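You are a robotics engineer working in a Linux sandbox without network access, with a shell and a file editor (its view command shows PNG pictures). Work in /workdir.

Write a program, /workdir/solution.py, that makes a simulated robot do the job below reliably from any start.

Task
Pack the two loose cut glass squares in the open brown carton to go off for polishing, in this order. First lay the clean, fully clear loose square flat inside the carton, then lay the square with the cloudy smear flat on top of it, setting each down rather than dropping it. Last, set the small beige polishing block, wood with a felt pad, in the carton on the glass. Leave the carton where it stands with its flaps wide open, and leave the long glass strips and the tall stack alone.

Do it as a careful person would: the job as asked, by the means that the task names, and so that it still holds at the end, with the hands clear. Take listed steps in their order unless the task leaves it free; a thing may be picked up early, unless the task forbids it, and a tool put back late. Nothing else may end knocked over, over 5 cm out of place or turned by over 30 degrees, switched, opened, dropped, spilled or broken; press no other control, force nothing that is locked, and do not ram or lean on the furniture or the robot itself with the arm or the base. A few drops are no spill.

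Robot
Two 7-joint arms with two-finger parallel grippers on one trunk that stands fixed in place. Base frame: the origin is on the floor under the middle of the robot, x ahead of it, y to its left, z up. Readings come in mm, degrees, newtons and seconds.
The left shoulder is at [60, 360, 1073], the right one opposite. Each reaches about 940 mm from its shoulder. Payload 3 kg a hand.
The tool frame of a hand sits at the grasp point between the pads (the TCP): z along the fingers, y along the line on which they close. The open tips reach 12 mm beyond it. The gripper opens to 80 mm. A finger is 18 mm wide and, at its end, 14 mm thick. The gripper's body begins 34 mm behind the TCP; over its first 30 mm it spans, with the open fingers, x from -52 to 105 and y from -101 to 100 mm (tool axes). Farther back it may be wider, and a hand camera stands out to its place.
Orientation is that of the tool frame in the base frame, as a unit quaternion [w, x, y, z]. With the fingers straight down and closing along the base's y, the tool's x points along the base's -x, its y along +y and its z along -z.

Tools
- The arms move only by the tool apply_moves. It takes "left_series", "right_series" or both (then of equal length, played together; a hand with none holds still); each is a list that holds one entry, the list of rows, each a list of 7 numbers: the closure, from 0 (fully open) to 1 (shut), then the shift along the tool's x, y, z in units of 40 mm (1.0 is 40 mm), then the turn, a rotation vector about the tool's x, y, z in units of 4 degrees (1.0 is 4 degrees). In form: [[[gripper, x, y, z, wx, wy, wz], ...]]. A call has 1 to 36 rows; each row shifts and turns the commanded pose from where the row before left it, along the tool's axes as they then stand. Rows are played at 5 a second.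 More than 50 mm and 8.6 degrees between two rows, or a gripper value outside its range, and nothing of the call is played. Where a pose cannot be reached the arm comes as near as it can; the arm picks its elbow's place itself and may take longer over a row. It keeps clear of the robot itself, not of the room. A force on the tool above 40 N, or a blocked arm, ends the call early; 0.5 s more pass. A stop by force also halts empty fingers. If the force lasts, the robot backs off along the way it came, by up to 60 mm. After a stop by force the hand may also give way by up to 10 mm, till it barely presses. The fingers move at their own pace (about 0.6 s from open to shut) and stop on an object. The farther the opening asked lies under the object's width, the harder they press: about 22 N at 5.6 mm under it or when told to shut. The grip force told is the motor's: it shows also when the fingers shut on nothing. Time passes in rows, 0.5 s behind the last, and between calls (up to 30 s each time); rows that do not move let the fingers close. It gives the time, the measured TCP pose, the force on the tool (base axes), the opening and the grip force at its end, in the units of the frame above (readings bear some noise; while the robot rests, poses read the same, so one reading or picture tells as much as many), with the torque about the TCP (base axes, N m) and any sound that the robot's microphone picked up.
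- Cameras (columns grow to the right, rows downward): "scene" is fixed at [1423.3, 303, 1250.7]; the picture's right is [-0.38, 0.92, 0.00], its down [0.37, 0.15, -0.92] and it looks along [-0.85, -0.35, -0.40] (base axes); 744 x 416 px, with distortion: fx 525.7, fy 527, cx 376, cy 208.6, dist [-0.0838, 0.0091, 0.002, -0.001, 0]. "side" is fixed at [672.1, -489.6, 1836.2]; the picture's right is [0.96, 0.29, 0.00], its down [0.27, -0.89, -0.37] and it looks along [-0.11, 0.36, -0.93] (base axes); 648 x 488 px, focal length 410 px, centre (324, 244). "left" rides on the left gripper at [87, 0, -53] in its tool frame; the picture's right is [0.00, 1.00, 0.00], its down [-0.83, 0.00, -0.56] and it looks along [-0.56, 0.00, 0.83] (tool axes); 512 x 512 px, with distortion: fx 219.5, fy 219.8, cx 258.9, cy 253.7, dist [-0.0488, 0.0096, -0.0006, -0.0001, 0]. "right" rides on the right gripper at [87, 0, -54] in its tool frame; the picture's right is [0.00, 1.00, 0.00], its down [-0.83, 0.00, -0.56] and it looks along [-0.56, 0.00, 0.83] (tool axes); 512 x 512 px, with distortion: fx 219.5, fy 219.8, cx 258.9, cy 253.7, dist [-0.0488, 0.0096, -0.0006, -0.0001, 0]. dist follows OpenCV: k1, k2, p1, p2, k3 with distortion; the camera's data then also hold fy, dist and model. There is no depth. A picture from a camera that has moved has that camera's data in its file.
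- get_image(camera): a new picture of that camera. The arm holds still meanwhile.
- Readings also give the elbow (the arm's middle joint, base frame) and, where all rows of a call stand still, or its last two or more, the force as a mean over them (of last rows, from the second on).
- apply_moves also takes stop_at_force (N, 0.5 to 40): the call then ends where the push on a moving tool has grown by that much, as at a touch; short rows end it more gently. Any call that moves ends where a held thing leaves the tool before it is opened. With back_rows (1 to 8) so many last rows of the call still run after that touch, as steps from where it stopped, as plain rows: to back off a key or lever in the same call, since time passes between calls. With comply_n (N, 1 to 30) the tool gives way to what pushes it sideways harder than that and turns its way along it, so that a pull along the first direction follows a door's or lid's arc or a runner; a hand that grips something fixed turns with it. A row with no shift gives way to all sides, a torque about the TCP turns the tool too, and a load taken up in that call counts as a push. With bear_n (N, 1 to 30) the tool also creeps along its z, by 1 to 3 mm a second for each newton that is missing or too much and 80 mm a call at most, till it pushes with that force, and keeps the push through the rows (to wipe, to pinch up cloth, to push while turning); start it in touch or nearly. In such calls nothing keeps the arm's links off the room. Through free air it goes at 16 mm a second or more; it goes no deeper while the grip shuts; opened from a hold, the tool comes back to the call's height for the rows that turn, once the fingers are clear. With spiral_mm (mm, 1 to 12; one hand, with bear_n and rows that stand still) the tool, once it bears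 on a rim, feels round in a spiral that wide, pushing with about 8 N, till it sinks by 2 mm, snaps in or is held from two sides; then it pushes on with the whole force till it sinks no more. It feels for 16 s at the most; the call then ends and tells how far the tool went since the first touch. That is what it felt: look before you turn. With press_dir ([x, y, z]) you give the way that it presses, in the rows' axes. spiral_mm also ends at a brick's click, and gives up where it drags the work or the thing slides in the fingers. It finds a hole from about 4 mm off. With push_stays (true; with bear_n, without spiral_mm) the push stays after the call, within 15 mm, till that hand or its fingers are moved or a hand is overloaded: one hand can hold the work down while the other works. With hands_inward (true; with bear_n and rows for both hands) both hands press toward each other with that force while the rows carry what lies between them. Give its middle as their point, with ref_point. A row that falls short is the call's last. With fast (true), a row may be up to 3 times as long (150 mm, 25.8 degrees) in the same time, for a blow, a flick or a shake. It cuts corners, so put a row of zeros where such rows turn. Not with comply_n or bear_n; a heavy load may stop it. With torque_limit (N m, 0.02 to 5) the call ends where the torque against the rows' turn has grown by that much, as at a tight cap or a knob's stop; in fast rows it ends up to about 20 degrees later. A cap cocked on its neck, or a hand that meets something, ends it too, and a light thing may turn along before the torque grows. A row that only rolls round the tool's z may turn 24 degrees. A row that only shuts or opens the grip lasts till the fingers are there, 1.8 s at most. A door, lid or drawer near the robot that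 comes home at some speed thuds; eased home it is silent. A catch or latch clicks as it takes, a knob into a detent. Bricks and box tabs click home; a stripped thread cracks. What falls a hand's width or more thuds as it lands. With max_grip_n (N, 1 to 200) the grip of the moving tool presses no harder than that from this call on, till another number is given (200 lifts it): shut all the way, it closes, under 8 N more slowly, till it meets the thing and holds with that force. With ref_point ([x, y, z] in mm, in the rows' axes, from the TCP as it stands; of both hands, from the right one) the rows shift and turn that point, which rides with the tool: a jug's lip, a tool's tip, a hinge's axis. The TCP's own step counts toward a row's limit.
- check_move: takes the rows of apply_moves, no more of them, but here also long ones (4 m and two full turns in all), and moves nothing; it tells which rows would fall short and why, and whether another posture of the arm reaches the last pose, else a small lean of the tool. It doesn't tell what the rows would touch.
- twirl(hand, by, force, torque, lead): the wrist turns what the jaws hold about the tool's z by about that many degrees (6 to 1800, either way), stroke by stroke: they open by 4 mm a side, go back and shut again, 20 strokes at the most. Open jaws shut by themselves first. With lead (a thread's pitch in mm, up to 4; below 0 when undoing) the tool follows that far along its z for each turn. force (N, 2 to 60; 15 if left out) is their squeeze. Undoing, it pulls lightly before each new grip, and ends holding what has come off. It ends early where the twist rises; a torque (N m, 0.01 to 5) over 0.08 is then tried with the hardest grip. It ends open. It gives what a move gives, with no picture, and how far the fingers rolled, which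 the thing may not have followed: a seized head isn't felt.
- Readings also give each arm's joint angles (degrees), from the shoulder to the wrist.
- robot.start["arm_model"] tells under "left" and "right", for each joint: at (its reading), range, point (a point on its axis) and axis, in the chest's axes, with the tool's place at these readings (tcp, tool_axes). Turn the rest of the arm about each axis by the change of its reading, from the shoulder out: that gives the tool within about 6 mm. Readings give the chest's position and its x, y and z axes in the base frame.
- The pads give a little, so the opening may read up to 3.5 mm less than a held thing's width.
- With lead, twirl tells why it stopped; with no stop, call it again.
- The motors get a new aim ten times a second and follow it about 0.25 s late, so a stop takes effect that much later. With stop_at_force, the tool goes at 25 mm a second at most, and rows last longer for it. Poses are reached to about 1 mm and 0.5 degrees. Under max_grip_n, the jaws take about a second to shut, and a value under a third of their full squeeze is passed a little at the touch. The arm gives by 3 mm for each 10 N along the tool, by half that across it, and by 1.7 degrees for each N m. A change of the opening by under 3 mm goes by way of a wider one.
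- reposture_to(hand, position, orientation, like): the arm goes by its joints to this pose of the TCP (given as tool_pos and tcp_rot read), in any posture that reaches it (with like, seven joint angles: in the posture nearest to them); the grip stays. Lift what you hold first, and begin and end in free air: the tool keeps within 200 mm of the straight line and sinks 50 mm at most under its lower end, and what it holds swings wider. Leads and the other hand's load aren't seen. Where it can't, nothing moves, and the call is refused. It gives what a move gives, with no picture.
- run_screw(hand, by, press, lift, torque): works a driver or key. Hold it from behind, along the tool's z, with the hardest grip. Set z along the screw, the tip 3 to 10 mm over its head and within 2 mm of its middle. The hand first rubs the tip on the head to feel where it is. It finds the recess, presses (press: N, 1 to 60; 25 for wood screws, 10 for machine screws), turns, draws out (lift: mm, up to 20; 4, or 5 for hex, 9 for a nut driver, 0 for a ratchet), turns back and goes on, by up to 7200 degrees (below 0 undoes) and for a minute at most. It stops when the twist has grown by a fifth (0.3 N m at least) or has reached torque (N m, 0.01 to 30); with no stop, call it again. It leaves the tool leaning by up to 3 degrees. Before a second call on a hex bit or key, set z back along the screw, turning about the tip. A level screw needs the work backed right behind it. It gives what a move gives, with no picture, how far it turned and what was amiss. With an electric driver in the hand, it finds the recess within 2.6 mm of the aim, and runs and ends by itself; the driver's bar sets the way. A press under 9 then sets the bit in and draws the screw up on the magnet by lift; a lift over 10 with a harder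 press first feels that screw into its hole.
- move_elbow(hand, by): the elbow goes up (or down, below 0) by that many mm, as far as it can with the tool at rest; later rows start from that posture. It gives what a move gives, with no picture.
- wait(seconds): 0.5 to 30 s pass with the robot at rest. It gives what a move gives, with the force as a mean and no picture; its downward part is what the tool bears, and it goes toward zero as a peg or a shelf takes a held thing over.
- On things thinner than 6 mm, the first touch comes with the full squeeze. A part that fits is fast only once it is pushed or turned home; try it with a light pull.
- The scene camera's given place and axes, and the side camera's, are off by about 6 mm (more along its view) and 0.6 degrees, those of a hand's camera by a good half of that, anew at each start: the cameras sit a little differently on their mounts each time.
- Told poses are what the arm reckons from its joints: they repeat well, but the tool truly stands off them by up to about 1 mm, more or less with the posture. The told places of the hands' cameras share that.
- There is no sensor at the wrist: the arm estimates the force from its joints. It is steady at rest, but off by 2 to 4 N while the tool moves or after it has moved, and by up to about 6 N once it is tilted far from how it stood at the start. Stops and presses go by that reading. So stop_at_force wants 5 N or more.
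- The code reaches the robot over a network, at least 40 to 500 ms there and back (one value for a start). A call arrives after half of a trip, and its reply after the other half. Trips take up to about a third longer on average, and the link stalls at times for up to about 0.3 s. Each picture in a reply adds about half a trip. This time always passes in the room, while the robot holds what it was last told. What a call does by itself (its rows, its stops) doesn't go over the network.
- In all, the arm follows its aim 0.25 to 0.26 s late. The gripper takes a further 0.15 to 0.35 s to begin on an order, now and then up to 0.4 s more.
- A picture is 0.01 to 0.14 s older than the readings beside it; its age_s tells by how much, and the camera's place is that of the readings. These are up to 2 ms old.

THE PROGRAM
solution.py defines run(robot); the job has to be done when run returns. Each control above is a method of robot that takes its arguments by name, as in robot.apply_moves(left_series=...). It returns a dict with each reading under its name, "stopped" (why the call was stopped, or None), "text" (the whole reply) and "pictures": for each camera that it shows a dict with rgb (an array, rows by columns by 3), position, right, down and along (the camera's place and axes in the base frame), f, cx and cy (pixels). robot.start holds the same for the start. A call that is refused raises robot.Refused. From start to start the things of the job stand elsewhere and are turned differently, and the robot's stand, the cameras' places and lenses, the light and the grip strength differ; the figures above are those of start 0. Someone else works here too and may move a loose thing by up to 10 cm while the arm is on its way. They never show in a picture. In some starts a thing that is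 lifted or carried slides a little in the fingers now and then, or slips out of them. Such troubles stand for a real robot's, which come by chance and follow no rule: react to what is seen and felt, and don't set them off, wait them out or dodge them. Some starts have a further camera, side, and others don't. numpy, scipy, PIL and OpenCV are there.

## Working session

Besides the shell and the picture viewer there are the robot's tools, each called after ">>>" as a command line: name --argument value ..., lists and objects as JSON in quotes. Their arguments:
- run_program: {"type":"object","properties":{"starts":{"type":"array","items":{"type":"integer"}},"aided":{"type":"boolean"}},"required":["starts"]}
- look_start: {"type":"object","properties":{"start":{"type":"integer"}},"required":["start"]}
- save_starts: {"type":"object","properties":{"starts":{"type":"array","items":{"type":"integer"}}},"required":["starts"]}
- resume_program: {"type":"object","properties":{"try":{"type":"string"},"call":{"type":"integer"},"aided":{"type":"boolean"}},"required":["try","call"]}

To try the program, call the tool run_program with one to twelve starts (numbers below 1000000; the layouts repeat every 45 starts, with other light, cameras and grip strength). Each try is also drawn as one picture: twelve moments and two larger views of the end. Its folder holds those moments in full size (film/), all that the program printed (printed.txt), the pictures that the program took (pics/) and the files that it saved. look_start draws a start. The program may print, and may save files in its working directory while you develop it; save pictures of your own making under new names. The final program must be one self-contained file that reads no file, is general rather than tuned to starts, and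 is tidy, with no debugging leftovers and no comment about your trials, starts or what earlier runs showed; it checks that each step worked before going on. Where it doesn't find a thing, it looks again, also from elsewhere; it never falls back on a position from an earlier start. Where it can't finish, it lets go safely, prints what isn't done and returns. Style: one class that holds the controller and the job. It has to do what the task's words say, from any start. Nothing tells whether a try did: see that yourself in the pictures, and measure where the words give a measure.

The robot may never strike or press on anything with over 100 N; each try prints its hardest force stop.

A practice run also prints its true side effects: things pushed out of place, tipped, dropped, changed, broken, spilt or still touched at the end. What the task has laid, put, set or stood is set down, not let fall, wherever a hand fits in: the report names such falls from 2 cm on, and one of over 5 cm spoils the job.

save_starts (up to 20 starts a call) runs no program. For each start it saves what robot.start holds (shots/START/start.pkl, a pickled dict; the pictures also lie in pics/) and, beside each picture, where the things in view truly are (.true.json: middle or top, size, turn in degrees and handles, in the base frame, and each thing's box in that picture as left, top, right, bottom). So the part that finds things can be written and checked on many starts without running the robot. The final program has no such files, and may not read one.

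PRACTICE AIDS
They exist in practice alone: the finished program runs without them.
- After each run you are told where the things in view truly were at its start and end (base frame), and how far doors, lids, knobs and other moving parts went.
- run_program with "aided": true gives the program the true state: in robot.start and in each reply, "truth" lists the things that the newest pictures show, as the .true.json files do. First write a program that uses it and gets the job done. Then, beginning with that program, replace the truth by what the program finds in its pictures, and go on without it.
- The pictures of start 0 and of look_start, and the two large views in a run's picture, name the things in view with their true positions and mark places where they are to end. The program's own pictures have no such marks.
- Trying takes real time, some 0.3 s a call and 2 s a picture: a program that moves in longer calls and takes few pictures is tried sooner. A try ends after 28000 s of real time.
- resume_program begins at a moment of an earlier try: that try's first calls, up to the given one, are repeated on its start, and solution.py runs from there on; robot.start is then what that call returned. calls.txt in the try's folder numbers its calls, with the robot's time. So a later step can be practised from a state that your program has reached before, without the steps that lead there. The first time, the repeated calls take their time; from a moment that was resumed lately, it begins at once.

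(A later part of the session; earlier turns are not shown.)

>>> run_program --starts '[90,91,92,93,94,95,96,97,99,101,102,103]'

```text
start 90: the program ran to its end; ended at 318 s after 129 calls; force stops 0; side effects: none; picture: runs/032_start90/film.png
truly, at the start (base frame, mm): single glass square middle [614.0, -262.0, 802.0], turned -36.0 degrees; small carton top [863.0, 113.0, 804.0], turned 36.0 degrees; smeared glass square middle [564.0, -499.0, 802.0], turned -70.0 degrees; felt polishing block middle [734.0, 287.0, 815.0], turned 80.0 degrees; carton back flap middle [806.0, 191.0, 886.0], turned to 150.0 degrees (shut 0.0, open 150.0); first square of the single glass strip middle [552.0, -47.0, 802.0], turned -91.0 degrees; second square of the single glass strip middle [661.0, -49.0, 802.0], turned -91.0 degrees; first square of the left glass strip middle [806.0, -388.0, 802.0], turned -90.0 degrees; small carton middle [863.0, 113.0, 835.0], turned 36.0 degrees; third square of the single glass strip middle [770.0, -51.0, 802.0], turned -91.0 degrees
truly, at the end (base frame, mm): single glass square middle [875.0, 123.0, 806.0], turned 36.0 degrees; small carton top [863.0, 113.0, 804.0], turned 36.0 degrees; smeared glass square middle [876.0, 122.0, 811.0], turned -54.0 degrees; felt polishing block middle [860.0, 112.0, 829.0], turned 143.0 degrees; carton back flap middle [807.0, 191.0, 886.0], turned to 150.0 degrees (shut 0.0, open 150.0); first square of the single glass strip middle [552.0, -47.0, 802.0], turned -91.0 degrees; second square of the single glass strip middle [661.0, -49.0, 802.0], turned -91.0 degrees; first square of the middle glass strip middle [806.0, -498.0, 802.0], turned -90.0 degrees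; first square of the right glass strip middle [807.0, -608.0, 802.0], turned -90.0 degrees; first square of the left glass strip middle [806.0, -388.0, 802.0], turned -90.0 degrees
truly, parts that move: carton back flap turns from 0 (shut) to 150 (open) degrees: 150 at the start, 150 to 150 on the way, 150 at the end; carton front flap turns from 0 (shut) to 150 (open) degrees: 150 at the start, 150 to 150 on the way, 150 at the end

start 91: the program ran to its end; ended at 264 s after 120 calls; force stops 0; side effects: none; picture: runs/032_start91/film.png
truly, at the start (base frame, mm): single glass square middle [794.0, -119.0, 802.0], turned -32.0 degrees; small carton top [869.0, 339.0, 804.0], turned 158.0 degrees; smeared glass square middle [675.0, -331.0, 802.0], turned -8.0 degrees; felt polishing block middle [662.0, 340.0, 815.0], turned -79.0 degrees; first square of the single glass strip middle [602.0, 53.0, 802.0], turned -91.0 degrees; carton back flap middle [834.0, 249.0, 886.0], turned to 150.0 degrees (shut 0.0, open 150.0); second square of the single glass strip middle [711.0, 51.0, 802.0], turned -91.0 degrees
truly, at the end (base frame, mm): single glass square middle [884.0, 332.0, 806.0], turned -22.0 degrees; small carton top [870.0, 339.0, 804.0], turned 158.0 degrees; smeared glass square middle [883.0, 331.0, 811.0], turned -22.0 degrees; felt polishing block middle [870.0, 334.0, 829.0], turned -130.0 degrees; first square of the single glass strip middle [602.0, 53.0, 802.0], turned -91.0 degrees; second square of the single glass strip middle [711.0, 51.0, 802.0], turned -91.0 degrees; carton back flap middle [834.0, 249.0, 886.0], turned to 150.0 degrees (shut 0.0, open 150.0)
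truly, parts that move: carton back flap turns from 0 (shut) to 150 (open) degrees: 150 at the start, 150 to 150 on the way, 150 at the end; carton front flap turns from 0 (shut) to 150 (open) degrees: 150 at the start, 150 to 150 on the way, 150 at the end

start 92: the program ran to its end; ended at 314 s after 134 calls; force stops 0; side effects: none; picture: runs/032_start92/film.png
truly, at the start (base frame, mm): single glass square middle [790.0, -115.0, 802.0], turned -122.0 degrees; small carton top [657.0, 230.0, 804.0], turned 133.0 degrees; smeared glass square middle [670.0, -339.0, 802.0], turned -14.0 degrees; felt polishing block middle [859.0, 367.0, 815.0], turned -79.0 degrees; carton front flap middle [728.0, 295.0, 886.0], turned to 150.0 degrees (shut 0.0, open 150.0); carton back flap middle [586.0, 165.0, 886.0], turned to 150.0 degrees (shut 0.0, open 150.0); first square of the left glass strip middle [806.0, -288.0, 802.0], turned -90.0 degrees; small carton middle [657.0, 230.0, 835.0], turned 133.0 degrees; first square of the middle glass strip middle [806.0, -398.0, 802.0], turned -90.0 degrees; first square of the right glass strip middle [807.0, -508.0, 802.0], turned -90.0 degrees; second square of the left glass strip middle [915.0, -288.0, 802.0], turned -90.0 degrees; second square of the middle glass strip middle [915.0, -397.0, 802.0], turned -90.0 degrees; second square of the single glass strip middle [661.0, 51.0, 802.0], turned -91.0 degrees; first square of the single glass strip middle [553.0, 53.0, 802.0], turned -91.0 degrees
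truly, at the end (base frame, mm): single glass square middle [669.0, 217.0, 806.0], turned -137.0 degrees; small carton top [658.0, 228.0, 804.0], turned 133.0 degrees; smeared glass square middle [669.0, 216.0, 811.0], turned -47.0 degrees; felt polishing block middle [669.0, 231.0, 829.0], turned 42.0 degrees; carton back flap middle [588.0, 163.0, 886.0], turned to 150.0 degrees (shut 0.0, open 150.0); small carton middle [658.0, 228.0, 835.0], turned 133.0 degrees; carton front flap middle [729.0, 294.0, 886.0], turned to 150.0 degrees (shut 0.0, open 150.0); first square of the single glass strip middle [553.0, 53.0, 802.0], turned -91.0 degrees; second square of the single glass strip middle [661.0, 51.0, 802.0], turned -91.0 degrees; first square of the right glass strip middle [807.0, -508.0, 802.0], turned -90.0 degrees; third square of the single glass strip middle [770.0, 49.0, 802.0], turned -91.0 degrees; first square of the middle glass strip middle [806.0, -398.0, 802.0], turned -90.0 degrees
truly, parts that move: carton front flap turns from 0 (shut) to 150 (open) degrees: 150 at the start, 150 to 150 on the way, 150 at the end; carton back flap turns from 0 (shut) to 150 (open) degrees: 150 at the start, 150 to 150 on the way, 150 at the end

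start 93: the program ran to its end; ended at 306 s after 127 calls; force stops 0; side effects: none; picture: runs/032_start93/film.png
truly, at the start (base frame, mm): single glass square middle [730.0, -243.0, 802.0], turned -58.0 degrees; small carton top [889.0, 190.0, 804.0], turned -10.0 degrees; smeared glass square middle [600.0, -407.0, 802.0], turned -168.0 degrees; felt polishing block middle [859.0, 336.0, 815.0], turned -44.0 degrees; first square of the left glass strip middle [806.0, -388.0, 802.0], turned -90.0 degrees; second square of the single glass strip middle [661.0, -49.0, 802.0], turned -91.0 degrees; first square of the single glass strip middle [552.0, -47.0, 802.0], turned -91.0 degrees; first square of the middle glass strip middle [806.0, -498.0, 802.0], turned -90.0 degrees; third square of the single glass strip middle [770.0, -51.0, 802.0], turned -91.0 degrees; second square of the left glass strip middle [915.0, -388.0, 802.0], turned -90.0 degrees
truly, at the end (base frame, mm): single glass square middle [904.0, 186.0, 806.0], turned -100.0 degrees; small carton top [889.0, 190.0, 804.0], turned -10.0 degrees; smeared glass square middle [904.0, 186.0, 811.0], turned 170.0 degrees; felt polishing block middle [876.0, 196.0, 829.0], turned -134.0 degrees; first square of the single glass strip middle [552.0, -47.0, 802.0], turned -91.0 degrees; second square of the single glass strip middle [661.0, -49.0, 802.0], turned -91.0 degrees; first square of the middle glass strip middle [806.0, -498.0, 802.0], turned -90.0 degrees; first square of the right glass strip middle [807.0, -608.0, 802.0], turned -90.0 degrees; first square of the left glass strip middle [806.0, -388.0, 802.0], turned -90.0 degrees; carton front flap middle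 [873.0, 95.0, 886.0], turned to 150.0 degrees (shut 0.0, open 150.0)
truly, parts that move: carton front flap turns from 0 (shut) to 150 (open) degrees: 150 at the start, 150 to 150 on the way, 150 at the end; carton back flap turns from 0 (shut) to 150 (open) degrees: 150 at the start, 150 to 150 on the way, 150 at the end

start 94: the program ran to its end; ended at 284 s after 126 calls; force stops 0; side effects: none; picture: runs/032_start94/film.png
truly, at the start (base frame, mm): single glass square middle [621.0, -205.0, 802.0], turned 169.0 degrees; small carton top [846.0, 314.0, 804.0], turned 151.0 degrees; smeared glass square middle [583.0, -488.0, 802.0], turned 139.0 degrees; felt polishing block middle [647.0, 493.0, 815.0], turned 85.0 degrees; first square of the single glass strip middle [552.0, 3.0, 802.0], turned -91.0 degrees; carton back flap middle [799.0, 230.0, 886.0], turned to 150.0 degrees (shut 0.0, open 150.0); second square of the single glass strip middle [661.0, 1.0, 802.0], turned -91.0 degrees; first square of the left glass strip middle [806.0, -338.0, 802.0], turned -90.0 degrees; third square of the single glass strip middle [770.0, -1.0, 802.0], turned -91.0 degrees; small carton middle [846.0, 314.0, 835.0], turned 151.0 degrees; carton front flap middle [893.0, 398.0, 886.0], turned to 150.0 degrees (shut 0.0, open 150.0); first square of the middle glass strip middle [806.0, -448.0, 802.0], turned -90.0 degrees; second square of the left glass strip middle [915.0, -338.0, 802.0], turned -90.0 degrees
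truly, at the end (base frame, mm): single glass square middle [859.0, 305.0, 806.0], turned 151.0 degrees; small carton top [847.0, 314.0, 804.0], turned 151.0 degrees; smeared glass square middle [860.0, 306.0, 811.0], turned 151.0 degrees; felt polishing block middle [851.0, 307.0, 829.0], turned -128.0 degrees; first square of the single glass strip middle [552.0, 3.0, 802.0], turned -91.0 degrees; carton back flap middle [800.0, 230.0, 886.0], turned to 150.0 degrees (shut 0.0, open 150.0); second square of the single glass strip middle [661.0, 1.0, 802.0], turned -91.0 degrees; first square of the right glass strip middle [807.0, -558.0, 802.0], turned -90.0 degrees; first square of the middle glass strip middle [806.0, -448.0, 802.0], turned -90.0 degrees; third square of the single glass strip middle [770.0, -1.0, 802.0], turned -91.0 degrees; small carton middle [847.0, 314.0, 835.0], turned 151.0 degrees
truly, parts that move: carton back flap turns from 0 (shut) to 150 (open) degrees: 150 at the start, 150 to 150 on the way, 150 at the end; carton front flap turns from 0 (shut) to 150 (open) degrees: 150 at the start, 150 to 150 on the way, 150 at the end
A step failed: the left arm was stopped in row 8 (left hand): the held thing left the tool; the commanded pose is now the measured one.

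start 95: the program ran to its end; ended at 280 s after 120 calls; force stops 0; side effects: none; picture: runs/032_start95/film.png
truly, at the start (base frame, mm): single glass square middle [687.0, -226.0, 802.0], turned 111.0 degrees; small carton top [571.0, 246.0, 804.0], turned 52.0 degrees; smeared glass square middle [549.0, -465.0, 802.0], turned -85.0 degrees; felt polishing block middle [768.0, 417.0, 815.0], turned 28.0 degrees; carton front flap middle [647.0, 187.0, 886.0], turned to 150.0 degrees (shut 0.0, open 150.0); carton back flap middle [495.0, 305.0, 886.0], turned to 150.0 degrees (shut 0.0, open 150.0); first square of the single glass strip middle [502.0, -47.0, 802.0], turned -91.0 degrees; small carton middle [571.0, 246.0, 835.0], turned 52.0 degrees; second square of the single glass strip middle [611.0, -49.0, 802.0], turned -91.0 degrees; third square of the single glass strip middle [720.0, -51.0, 802.0], turned -91.0 degrees; first square of the left glass strip middle [756.0, -388.0, 802.0], turned -90.0 degrees; fourth square of the single glass strip middle [829.0, -52.0, 802.0], turned -91.0 degrees
truly, at the end (base frame, mm): single glass square middle [581.0, 259.0, 806.0], turned 142.0 degrees; small carton top [571.0, 246.0, 804.0], turned 52.0 degrees; smeared glass square middle [581.0, 258.0, 811.0], turned -38.0 degrees; felt polishing block middle [580.0, 247.0, 829.0], turned -39.0 degrees; carton back flap middle [495.0, 306.0, 886.0], turned to 150.0 degrees (shut 0.0, open 150.0); carton front flap middle [647.0, 187.0, 886.0], turned to 150.0 degrees (shut 0.0, open 150.0); small carton middle [571.0, 246.0, 835.0], turned 52.0 degrees; first square of the single glass strip middle [502.0, -47.0, 802.0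], turned -91.0 degrees; first square of the middle glass strip middle [756.0, -498.0, 802.0], turned -90.0 degrees; first square of the right glass strip middle [757.0, -608.0, 802.0], turned -90.0 degrees; second square of the single glass strip middle [611.0, -49.0, 802.0], turned -91.0 degrees; first square of the left glass strip middle [756.0, -388.0, 802.0], turned -90.0 degrees; third square of the single glass strip middle [720.0, -51.0, 802.0], turned -91.0 degrees
truly, parts that move: carton front flap turns from 0 (shut) to 150 (open) degrees: 150 at the start, 150 to 150 on the way, 150 at the end; carton back flap turns from 0 (shut) to 150 (open) degrees: 150 at the start, 150 to 150 on the way, 150 at the end

start 96: the program ran to its end; ended at 306 s after 127 calls; force stops 0; side effects: none; picture: runs/032_start96/film.png
truly, at the start (base frame, mm): single glass square middle [541.0, -138.0, 802.0], turned 137.0 degrees; small carton top [668.0, 164.0, 804.0], turned -26.0 degrees; smeared glass square middle [555.0, -359.0, 802.0], turned 0.0 degrees; felt polishing block middle [628.0, 379.0, 815.0], turned 35.0 degrees; carton back flap middle [711.0, 250.0, 886.0], turned to 150.0 degrees (shut 0.0, open 150.0); carton front flap middle [625.0, 77.0, 886.0], turned to 150.0 degrees (shut 0.0, open 150.0); small carton middle [668.0, 164.0, 835.0], turned -26.0 degrees; second square of the single glass strip middle [611.0, 1.0, 802.0], turned -91.0 degrees; first square of the single glass strip middle [502.0, 3.0, 802.0], turned -91.0 degrees; first square of the left glass strip middle [756.0, -338.0, 802.0], turned -90.0 degrees; third square of the single glass strip middle [720.0, -1.0, 802.0], turned -91.0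 degrees; fourth square of the single glass strip middle [829.0, -2.0, 802.0], turned -91.0 degrees; first square of the middle glass strip middle [756.0, -448.0, 802.0], turned -90.0 degrees; second square of the left glass strip middle [865.0, -338.0, 802.0], turned -90.0 degrees
truly, at the end (base frame, mm): single glass square middle [684.0, 155.0, 806.0], turned 154.0 degrees; small carton top [671.0, 163.0, 804.0], turned -26.0 degrees; smeared glass square middle [684.0, 155.0, 811.0], turned -26.0 degrees; felt polishing block middle [682.0, 168.0, 829.0], turned -116.0 degrees; carton front flap middle [628.0, 76.0, 886.0], turned to 150.0 degrees (shut 0.0, open 150.0); carton back flap middle [713.0, 249.0, 886.0], turned to 150.0 degrees (shut 0.0, open 150.0); small carton middle [671.0, 163.0, 835.0], turned -26.0 degrees; first square of the single glass strip middle [502.0, 3.0, 802.0], turned -91.0 degrees; second square of the single glass strip middle [611.0, 1.0, 802.0], turned -91.0 degrees; first square of the right glass strip middle [757.0, -558.0, 802.0], turned -90.0 degrees; first square of the middle glass strip middle [756.0, -448.0, 802.0], turned -90.0 degrees; third square of the single glass strip middle [720.0, -1.0, 802.0], turned -91.0 degrees; first square of the left glass strip middle [756.0, -338.0, 802.0], turned -90.0 degrees; first square of the short glass strip middle [774.0, -701.0, 802.0], turned -91.0 degrees
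truly, parts that move: carton back flap turns from 0 (shut) to 150 (open) degrees: 150 at the start, 150 to 150 on the way, 150 at the end; carton front flap turns from 0 (shut) to 150 (open) degrees: 150 at the start, 150 to 150 on the way, 150 at the end

start 97: the program ran to its end; ended at 247 s after 112 calls; force stops 0; side effects: none; picture: runs/032_start97/film.png
truly, at the start (base frame, mm): single glass square middle [644.0, -219.0, 802.0], turned 74.0 degrees; small carton top [699.0, 203.0, 804.0], turned 147.0 degrees; smeared glass square middle [610.0, -564.0, 802.0], turned -24.0 degrees; felt polishing block middle [745.0, 405.0, 815.0], turned 143.0 degrees; carton back flap middle [647.0, 122.0, 886.0], turned to 150.0 degrees (shut 0.0, open 150.0); carton front flap middle [751.0, 284.0, 886.0], turned to 150.0 degrees (shut 0.0, open 150.0); small carton middle [699.0, 203.0, 835.0], turned 147.0 degrees; first square of the single glass strip middle [602.0, 3.0, 802.0], turned -91.0 degrees; first square of the left glass strip middle [856.0, -338.0, 802.0], turned -90.0 degrees; second square of the single glass strip middle [711.0, 1.0, 802.0], turned -91.0 degrees; first square of the middle glass strip middle [856.0, -448.0, 802.0], turned -90.0 degrees; third square of the single glass strip middle [820.0, -1.0, 802.0], turned -91.0 degrees
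truly, at the end (base frame, mm): single glass square middle [712.0, 193.0, 806.0], turned 57.0 degrees; small carton top [700.0, 203.0, 804.0], turned 147.0 degrees; smeared glass square middle [712.0, 193.0, 811.0], turned -33.0 degrees; felt polishing block middle [711.0, 206.0, 829.0], turned -122.0 degrees; carton back flap middle [648.0, 122.0, 886.0], turned to 150.0 degrees (shut 0.0, open 150.0); carton front flap middle [752.0, 284.0, 886.0], turned to 150.0 degrees (shut 0.0, open 150.0); small carton middle [700.0, 203.0, 835.0], turned 147.0 degrees; first square of the single glass strip middle [602.0, 3.0, 802.0], turned -91.0 degrees; second square of the single glass strip middle [711.0, 1.0, 802.0], turned -91.0 degrees
truly, parts that move: carton back flap turns from 0 (shut) to 150 (open) degrees: 150 at the start, 150 to 150 on the way, 150 at the end; carton front flap turns from 0 (shut) to 150 (open) degrees: 150 at the start, 150 to 150 on the way, 150 at the end

start 99: the program ran to its end; ended at 296 s after 129 calls; force stops 0; side effects: none; picture: runs/032_start99/film.png
truly, at the start (base frame, mm): single glass square middle [508.0, -266.0, 802.0], turned 114.0 degrees; small carton top [886.0, 199.0, 804.0], turned 9.0 degrees; smeared glass square middle [578.0, -450.0, 802.0], turned -177.0 degrees; felt polishing block middle [743.0, 502.0, 815.0], turned -95.0 degrees; first square of the left glass strip middle [756.0, -338.0, 802.0], turned -90.0 degrees; carton back flap middle [870.0, 294.0, 886.0], turned to 150.0 degrees (shut 0.0, open 150.0); second square of the single glass strip middle [611.0, 1.0, 802.0], turned -91.0 degrees; first square of the single glass strip middle [502.0, 3.0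, 802.0], turned -91.0 degrees; first square of the middle glass strip middle [756.0, -448.0, 802.0], turned -90.0 degrees; third square of the single glass strip middle [720.0, -1.0, 802.0], turned -91.0 degrees; carton front flap middle [902.0, 104.0, 886.0], turned to 150.0 degrees (shut 0.0, open 150.0); small carton middle [886.0, 199.0, 835.0], turned 9.0 degrees; second square of the left glass strip middle [865.0, -338.0, 802.0], turned -90.0 degrees
truly, at the end (base frame, mm): single glass square middle [902.0, 200.0, 806.0], turned 100.0 degrees; small carton top [887.0, 199.0, 804.0], turned 9.0 degrees; smeared glass square middle [901.0, 201.0, 811.0], turned -171.0 degrees; felt polishing block middle [872.0, 198.0, 829.0], turned -48.0 degrees; first square of the single glass strip middle [502.0, 3.0, 802.0], turned -91.0 degrees; second square of the single glass strip middle [611.0, 1.0, 802.0], turned -91.0 degrees; first square of the right glass strip middle [757.0, -558.0, 802.0], turned -90.0 degrees; first square of the middle glass strip middle [756.0, -448.0, 802.0], turned -90.0 degrees; third square of the single glass strip middle [720.0, -1.0, 802.0], turned -91.0 degrees; first square of the left glass strip middle [756.0, -338.0, 802.0], turned -90.0 degrees; carton back flap middle [871.0, 294.0, 886.0], turned to 150.0 degrees (shut 0.0, open 150.0); first square of the short glass strip middle [774.0, -701.0, 802.0], turned -91.0 degrees
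truly, parts that move: carton back flap turns from 0 (shut) to 150 (open) degrees: 150 at the start, 150 to 150 on the way, 150 at the end; carton front flap turns from 0 (shut) to 150 (open) degrees: 150 at the start, 150 to 150 on the way, 150 at the end

start 101: the program ran to its end; ended at 326 s after 135 calls; force stops 0; side effects: none; picture: runs/032_start101/film.png
truly, at the start (base frame, mm): single glass square middle [761.0, -111.0, 802.0], turned 14.0 degrees; small carton top [931.0, 441.0, 804.0], turned 136.0 degrees; smeared glass square middle [631.0, -364.0, 802.0], turned -79.0 degrees; felt polishing block middle [716.0, 541.0, 815.0], turned 12.0 degrees; second square of the single glass strip middle [661.0, 51.0, 802.0], turned -91.0 degrees; third square of the single glass strip middle [770.0, 49.0, 802.0], turned -91.0 degrees; first square of the left glass strip middle [806.0, -288.0, 802.0], turned -90.0 degrees; first square of the single glass strip middle [553.0, 53.0, 802.0], turned -91.0 degrees; fourth square of the single glass strip middle [879.0, 48.0, 802.0], turned -91.0 degrees; second square of the left glass strip middle [915.0, -288.0, 802.0], turned -90.0 degrees
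truly, at the end (base frame, mm): single glass square middle [944.0, 427.0, 806.0], turned -43.0 degrees; small carton top [933.0, 438.0, 804.0], turned 137.0 degrees; smeared glass square middle [945.0, 427.0, 811.0], turned -133.0 degrees; felt polishing block middle [919.0, 448.0, 829.0], turned -162.0 degrees; first square of the single glass strip middle [553.0, 53.0, 802.0], turned -91.0 degrees; second square of the single glass strip middle [661.0, 51.0, 802.0], turned -91.0 degrees; first square of the right glass strip middle [807.0, -508.0, 802.0], turned -90.0 degrees; third square of the single glass strip middle [770.0, 49.0, 802.0], turned -91.0 degrees; first square of the middle glass strip middle [806.0, -398.0, 802.0], turned -90.0 degrees
truly, parts that move: carton back flap turns from 0 (shut) to 150 (open) degrees: 150 at the start, 150 to 150 on the way, 150 at the end; carton front flap turns from 0 (shut) to 150 (open) degrees: 150 at the start, 150 to 150 on the way, 150 at the end

start 102: the program ran to its end; ended at 273 s after 113 calls; force stops 0; side effects: none; picture: runs/032_start102/film.png
truly, at the start (base frame, mm): single glass square middle [635.0, -282.0, 802.0], turned 72.0 degrees; small carton top [857.0, 351.0, 804.0], turned 27.0 degrees; smeared glass square middle [677.0, -430.0, 802.0], turned 5.0 degrees; felt polishing block middle [677.0, 467.0, 815.0], turned 165.0 degrees; first square of the single glass strip middle [602.0, 3.0, 802.0], turned -91.0 degrees; second square of the single glass strip middle [711.0, 1.0, 802.0], turned -91.0 degrees
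truly, at the end (base frame, mm): single glass square middle [872.0, 357.0, 806.0], turned 117.0 degrees; small carton top [858.0, 351.0, 804.0], turned 28.0 degrees; smeared glass square middle [872.0, 358.0, 811.0], turned 27.0 degrees; felt polishing block middle [848.0, 358.0, 829.0], turned -62.0 degrees; first square of the single glass strip middle [602.0, 3.0, 802.0], turned -91.0 degrees; second square of the single glass strip middle [711.0, 1.0, 802.0], turned -91.0 degrees; carton back flap middle [813.0, 437.0, 886.0], turned to 150.0 degrees (shut 0.0, open 150.0)
truly, parts that move: carton front flap turns from 0 (shut) to 150 (open) degrees: 150 at the start, 150 to 150 on the way, 150 at the end; carton back flap turns from 0 (shut) to 150 (open) degrees: 150 at the start, 150 to 150 on the way, 150 at the end

start 103: the program ran to its end; ended at 320 s after 129 calls; force stops 0; side effects: none; picture: runs/032_start103/film.png
truly, at the start (base frame, mm): single glass square middle [570.0, -272.0, 802.0], turned 130.0 degrees; small carton top [741.0, 267.0, 804.0], turned -152.0 degrees; smeared glass square middle [593.0, -466.0, 802.0], turned 76.0 degrees; felt polishing block middle [617.0, 490.0, 815.0], turned 76.0 degrees; carton front flap middle [696.0, 352.0, 886.0], turned to 150.0 degrees (shut 0.0, open 150.0); carton back flap middle [786.0, 182.0, 886.0], turned to 150.0 degrees (shut 0.0, open 150.0); first square of the single glass strip middle [552.0, 3.0, 802.0], turned -91.0 degrees; small carton middle [741.0, 267.0, 835.0], turned -152.0 degrees; second square of the single glass strip middle [661.0, 1.0, 802.0], turned -91.0 degrees; first square of the left glass strip middle [806.0, -338.0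, 802.0], turned -90.0 degrees; third square of the single glass strip middle [770.0, -1.0, 802.0], turned -91.0 degrees; first square of the middle glass strip middle [806.0, -448.0, 802.0], turned -90.0 degrees; second square of the left glass strip middle [915.0, -338.0, 802.0], turned -90.0 degrees
truly, at the end (base frame, mm): single glass square middle [756.0, 273.0, 806.0], turned -152.0 degrees; small carton top [742.0, 267.0, 804.0], turned -152.0 degrees; smeared glass square middle [755.0, 274.0, 811.0], turned 118.0 degrees; felt polishing block middle [745.0, 264.0, 829.0], turned -62.0 degrees; carton front flap middle [697.0, 352.0, 886.0], turned to 150.0 degrees (shut 0.0, open 150.0); carton back flap middle [787.0, 182.0, 886.0], turned to 150.0 degrees (shut 0.0, open 150.0); first square of the single glass strip middle [552.0, 3.0, 802.0], turned -91.0 degrees; small carton middle [742.0, 267.0, 835.0], turned -152.0 degrees; second square of the single glass strip middle [661.0, 1.0, 802.0], turned -91.0 degrees; first square of the right glass strip middle [807.0, -558.0, 802.0], turned -90.0 degrees; first square of the middle glass strip middle [806.0, -448.0, 802.0], turned -90.0 degrees; third square of the single glass strip middle [770.0, -1.0, 802.0], turned -91.0 degrees
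truly, parts that move: carton front flap turns from 0 (shut) to 150 (open) degrees: 150 at the start, 150 to 150 on the way, 150 at the end; carton back flap turns from 0 (shut) to 150 (open) degrees: 150 at the start, 150 to 150 on the way, 150 at the end
```

View /workdir/runs/032_start94/film.png

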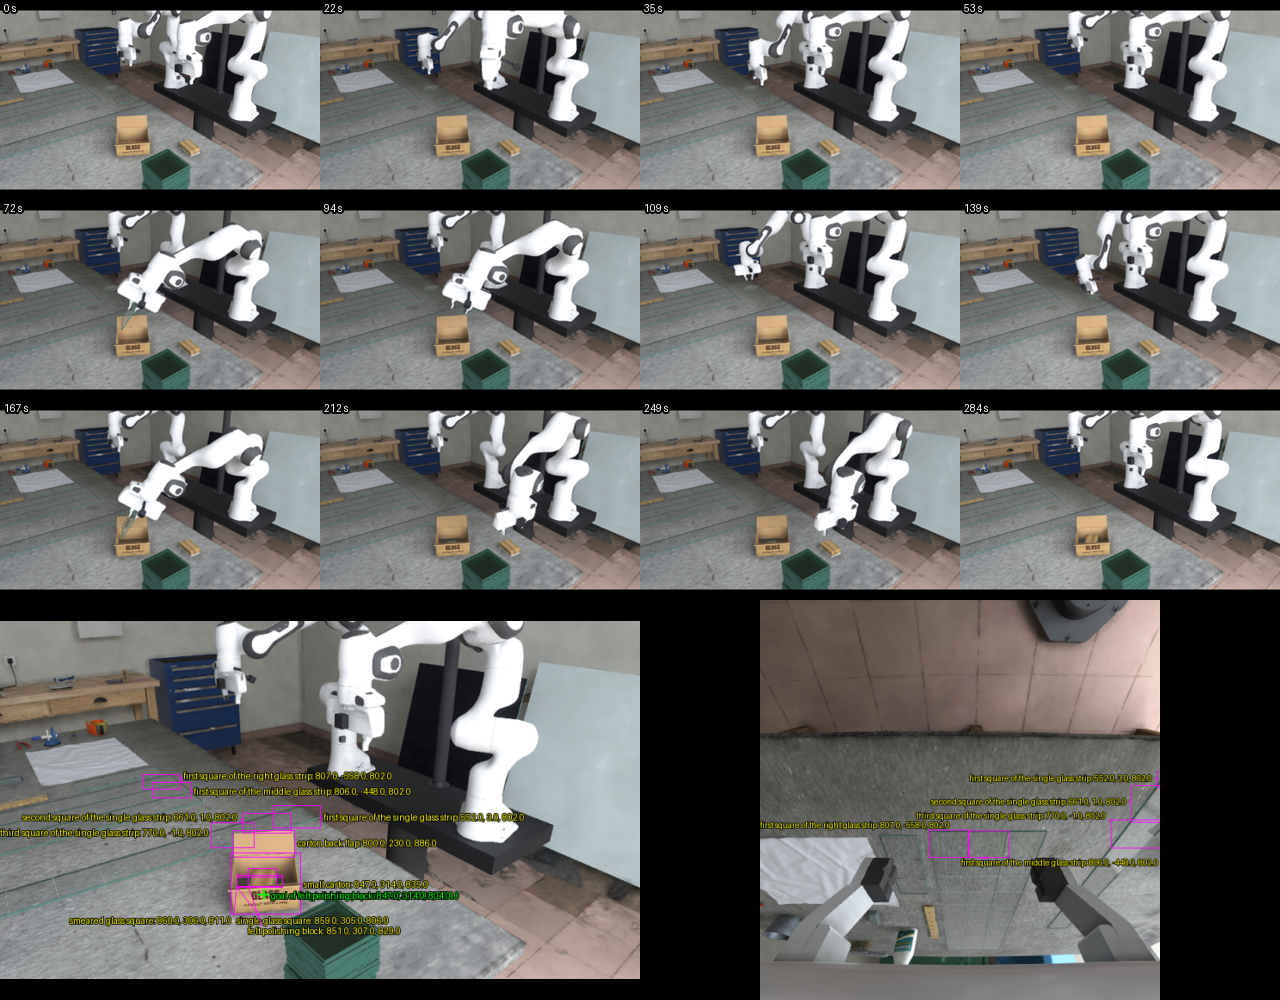

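```bash
cd /workdir && ls runs/032_start94 && cat runs/032_start94/printed.txt && tail -n 45 runs/032_start94/calls.txt | cut -c1-200
```

```text
calls.txt
film
film.png
pics
printed.txt
solution.py
A step failed: the left arm was stopped in row 8 (left hand): the held thing left the tool; the commanded pose is now the measured one.
82 165.1 s get_image
83 166.7 s apply_moves
84 169.4 s apply_moves
85 169.5 s get_image
86 171.1 s apply_moves
87 173.5 s apply_moves
88 175.2 s apply_moves
89 180.8 s apply_moves
90 182.8 s apply_moves
91 183.9 s apply_moves
92 185.9 s apply_moves
93 187.3 s apply_moves
94 191.5 s apply_moves
95 191.6 s get_image
96 198.9 s apply_moves
97 198.9 s get_image
98 212.1 s apply_moves
99 213.5 s apply_moves
100 213.5 s get_image
101 215.4 s apply_moves
102 217.2 s apply_moves
103 219.2 s apply_moves
104 220.6 s apply_moves
105 225.9 s apply_moves
106 225.9 s get_image
107 228.5 s apply_moves
108 228.5 s get_image
109 236.0 s apply_moves
110 236.1 s get_image
111 249.2 s apply_moves
112 250.6 s apply_moves
113 250.6 s get_image
114 252.5 s apply_moves
115 254.3 s apply_moves
116 262.0 s apply_moves
117 264.2 s apply_moves
118 268.0 s apply_moves
119 269.7 s apply_moves
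120 271.5 s apply_moves
121 273.9 s apply_moves
122 275.2 s apply_moves
123 279.9 s apply_moves
124 279.9 s get_image
125 283.0 s apply_moves
126 284.4 s apply_moves
```

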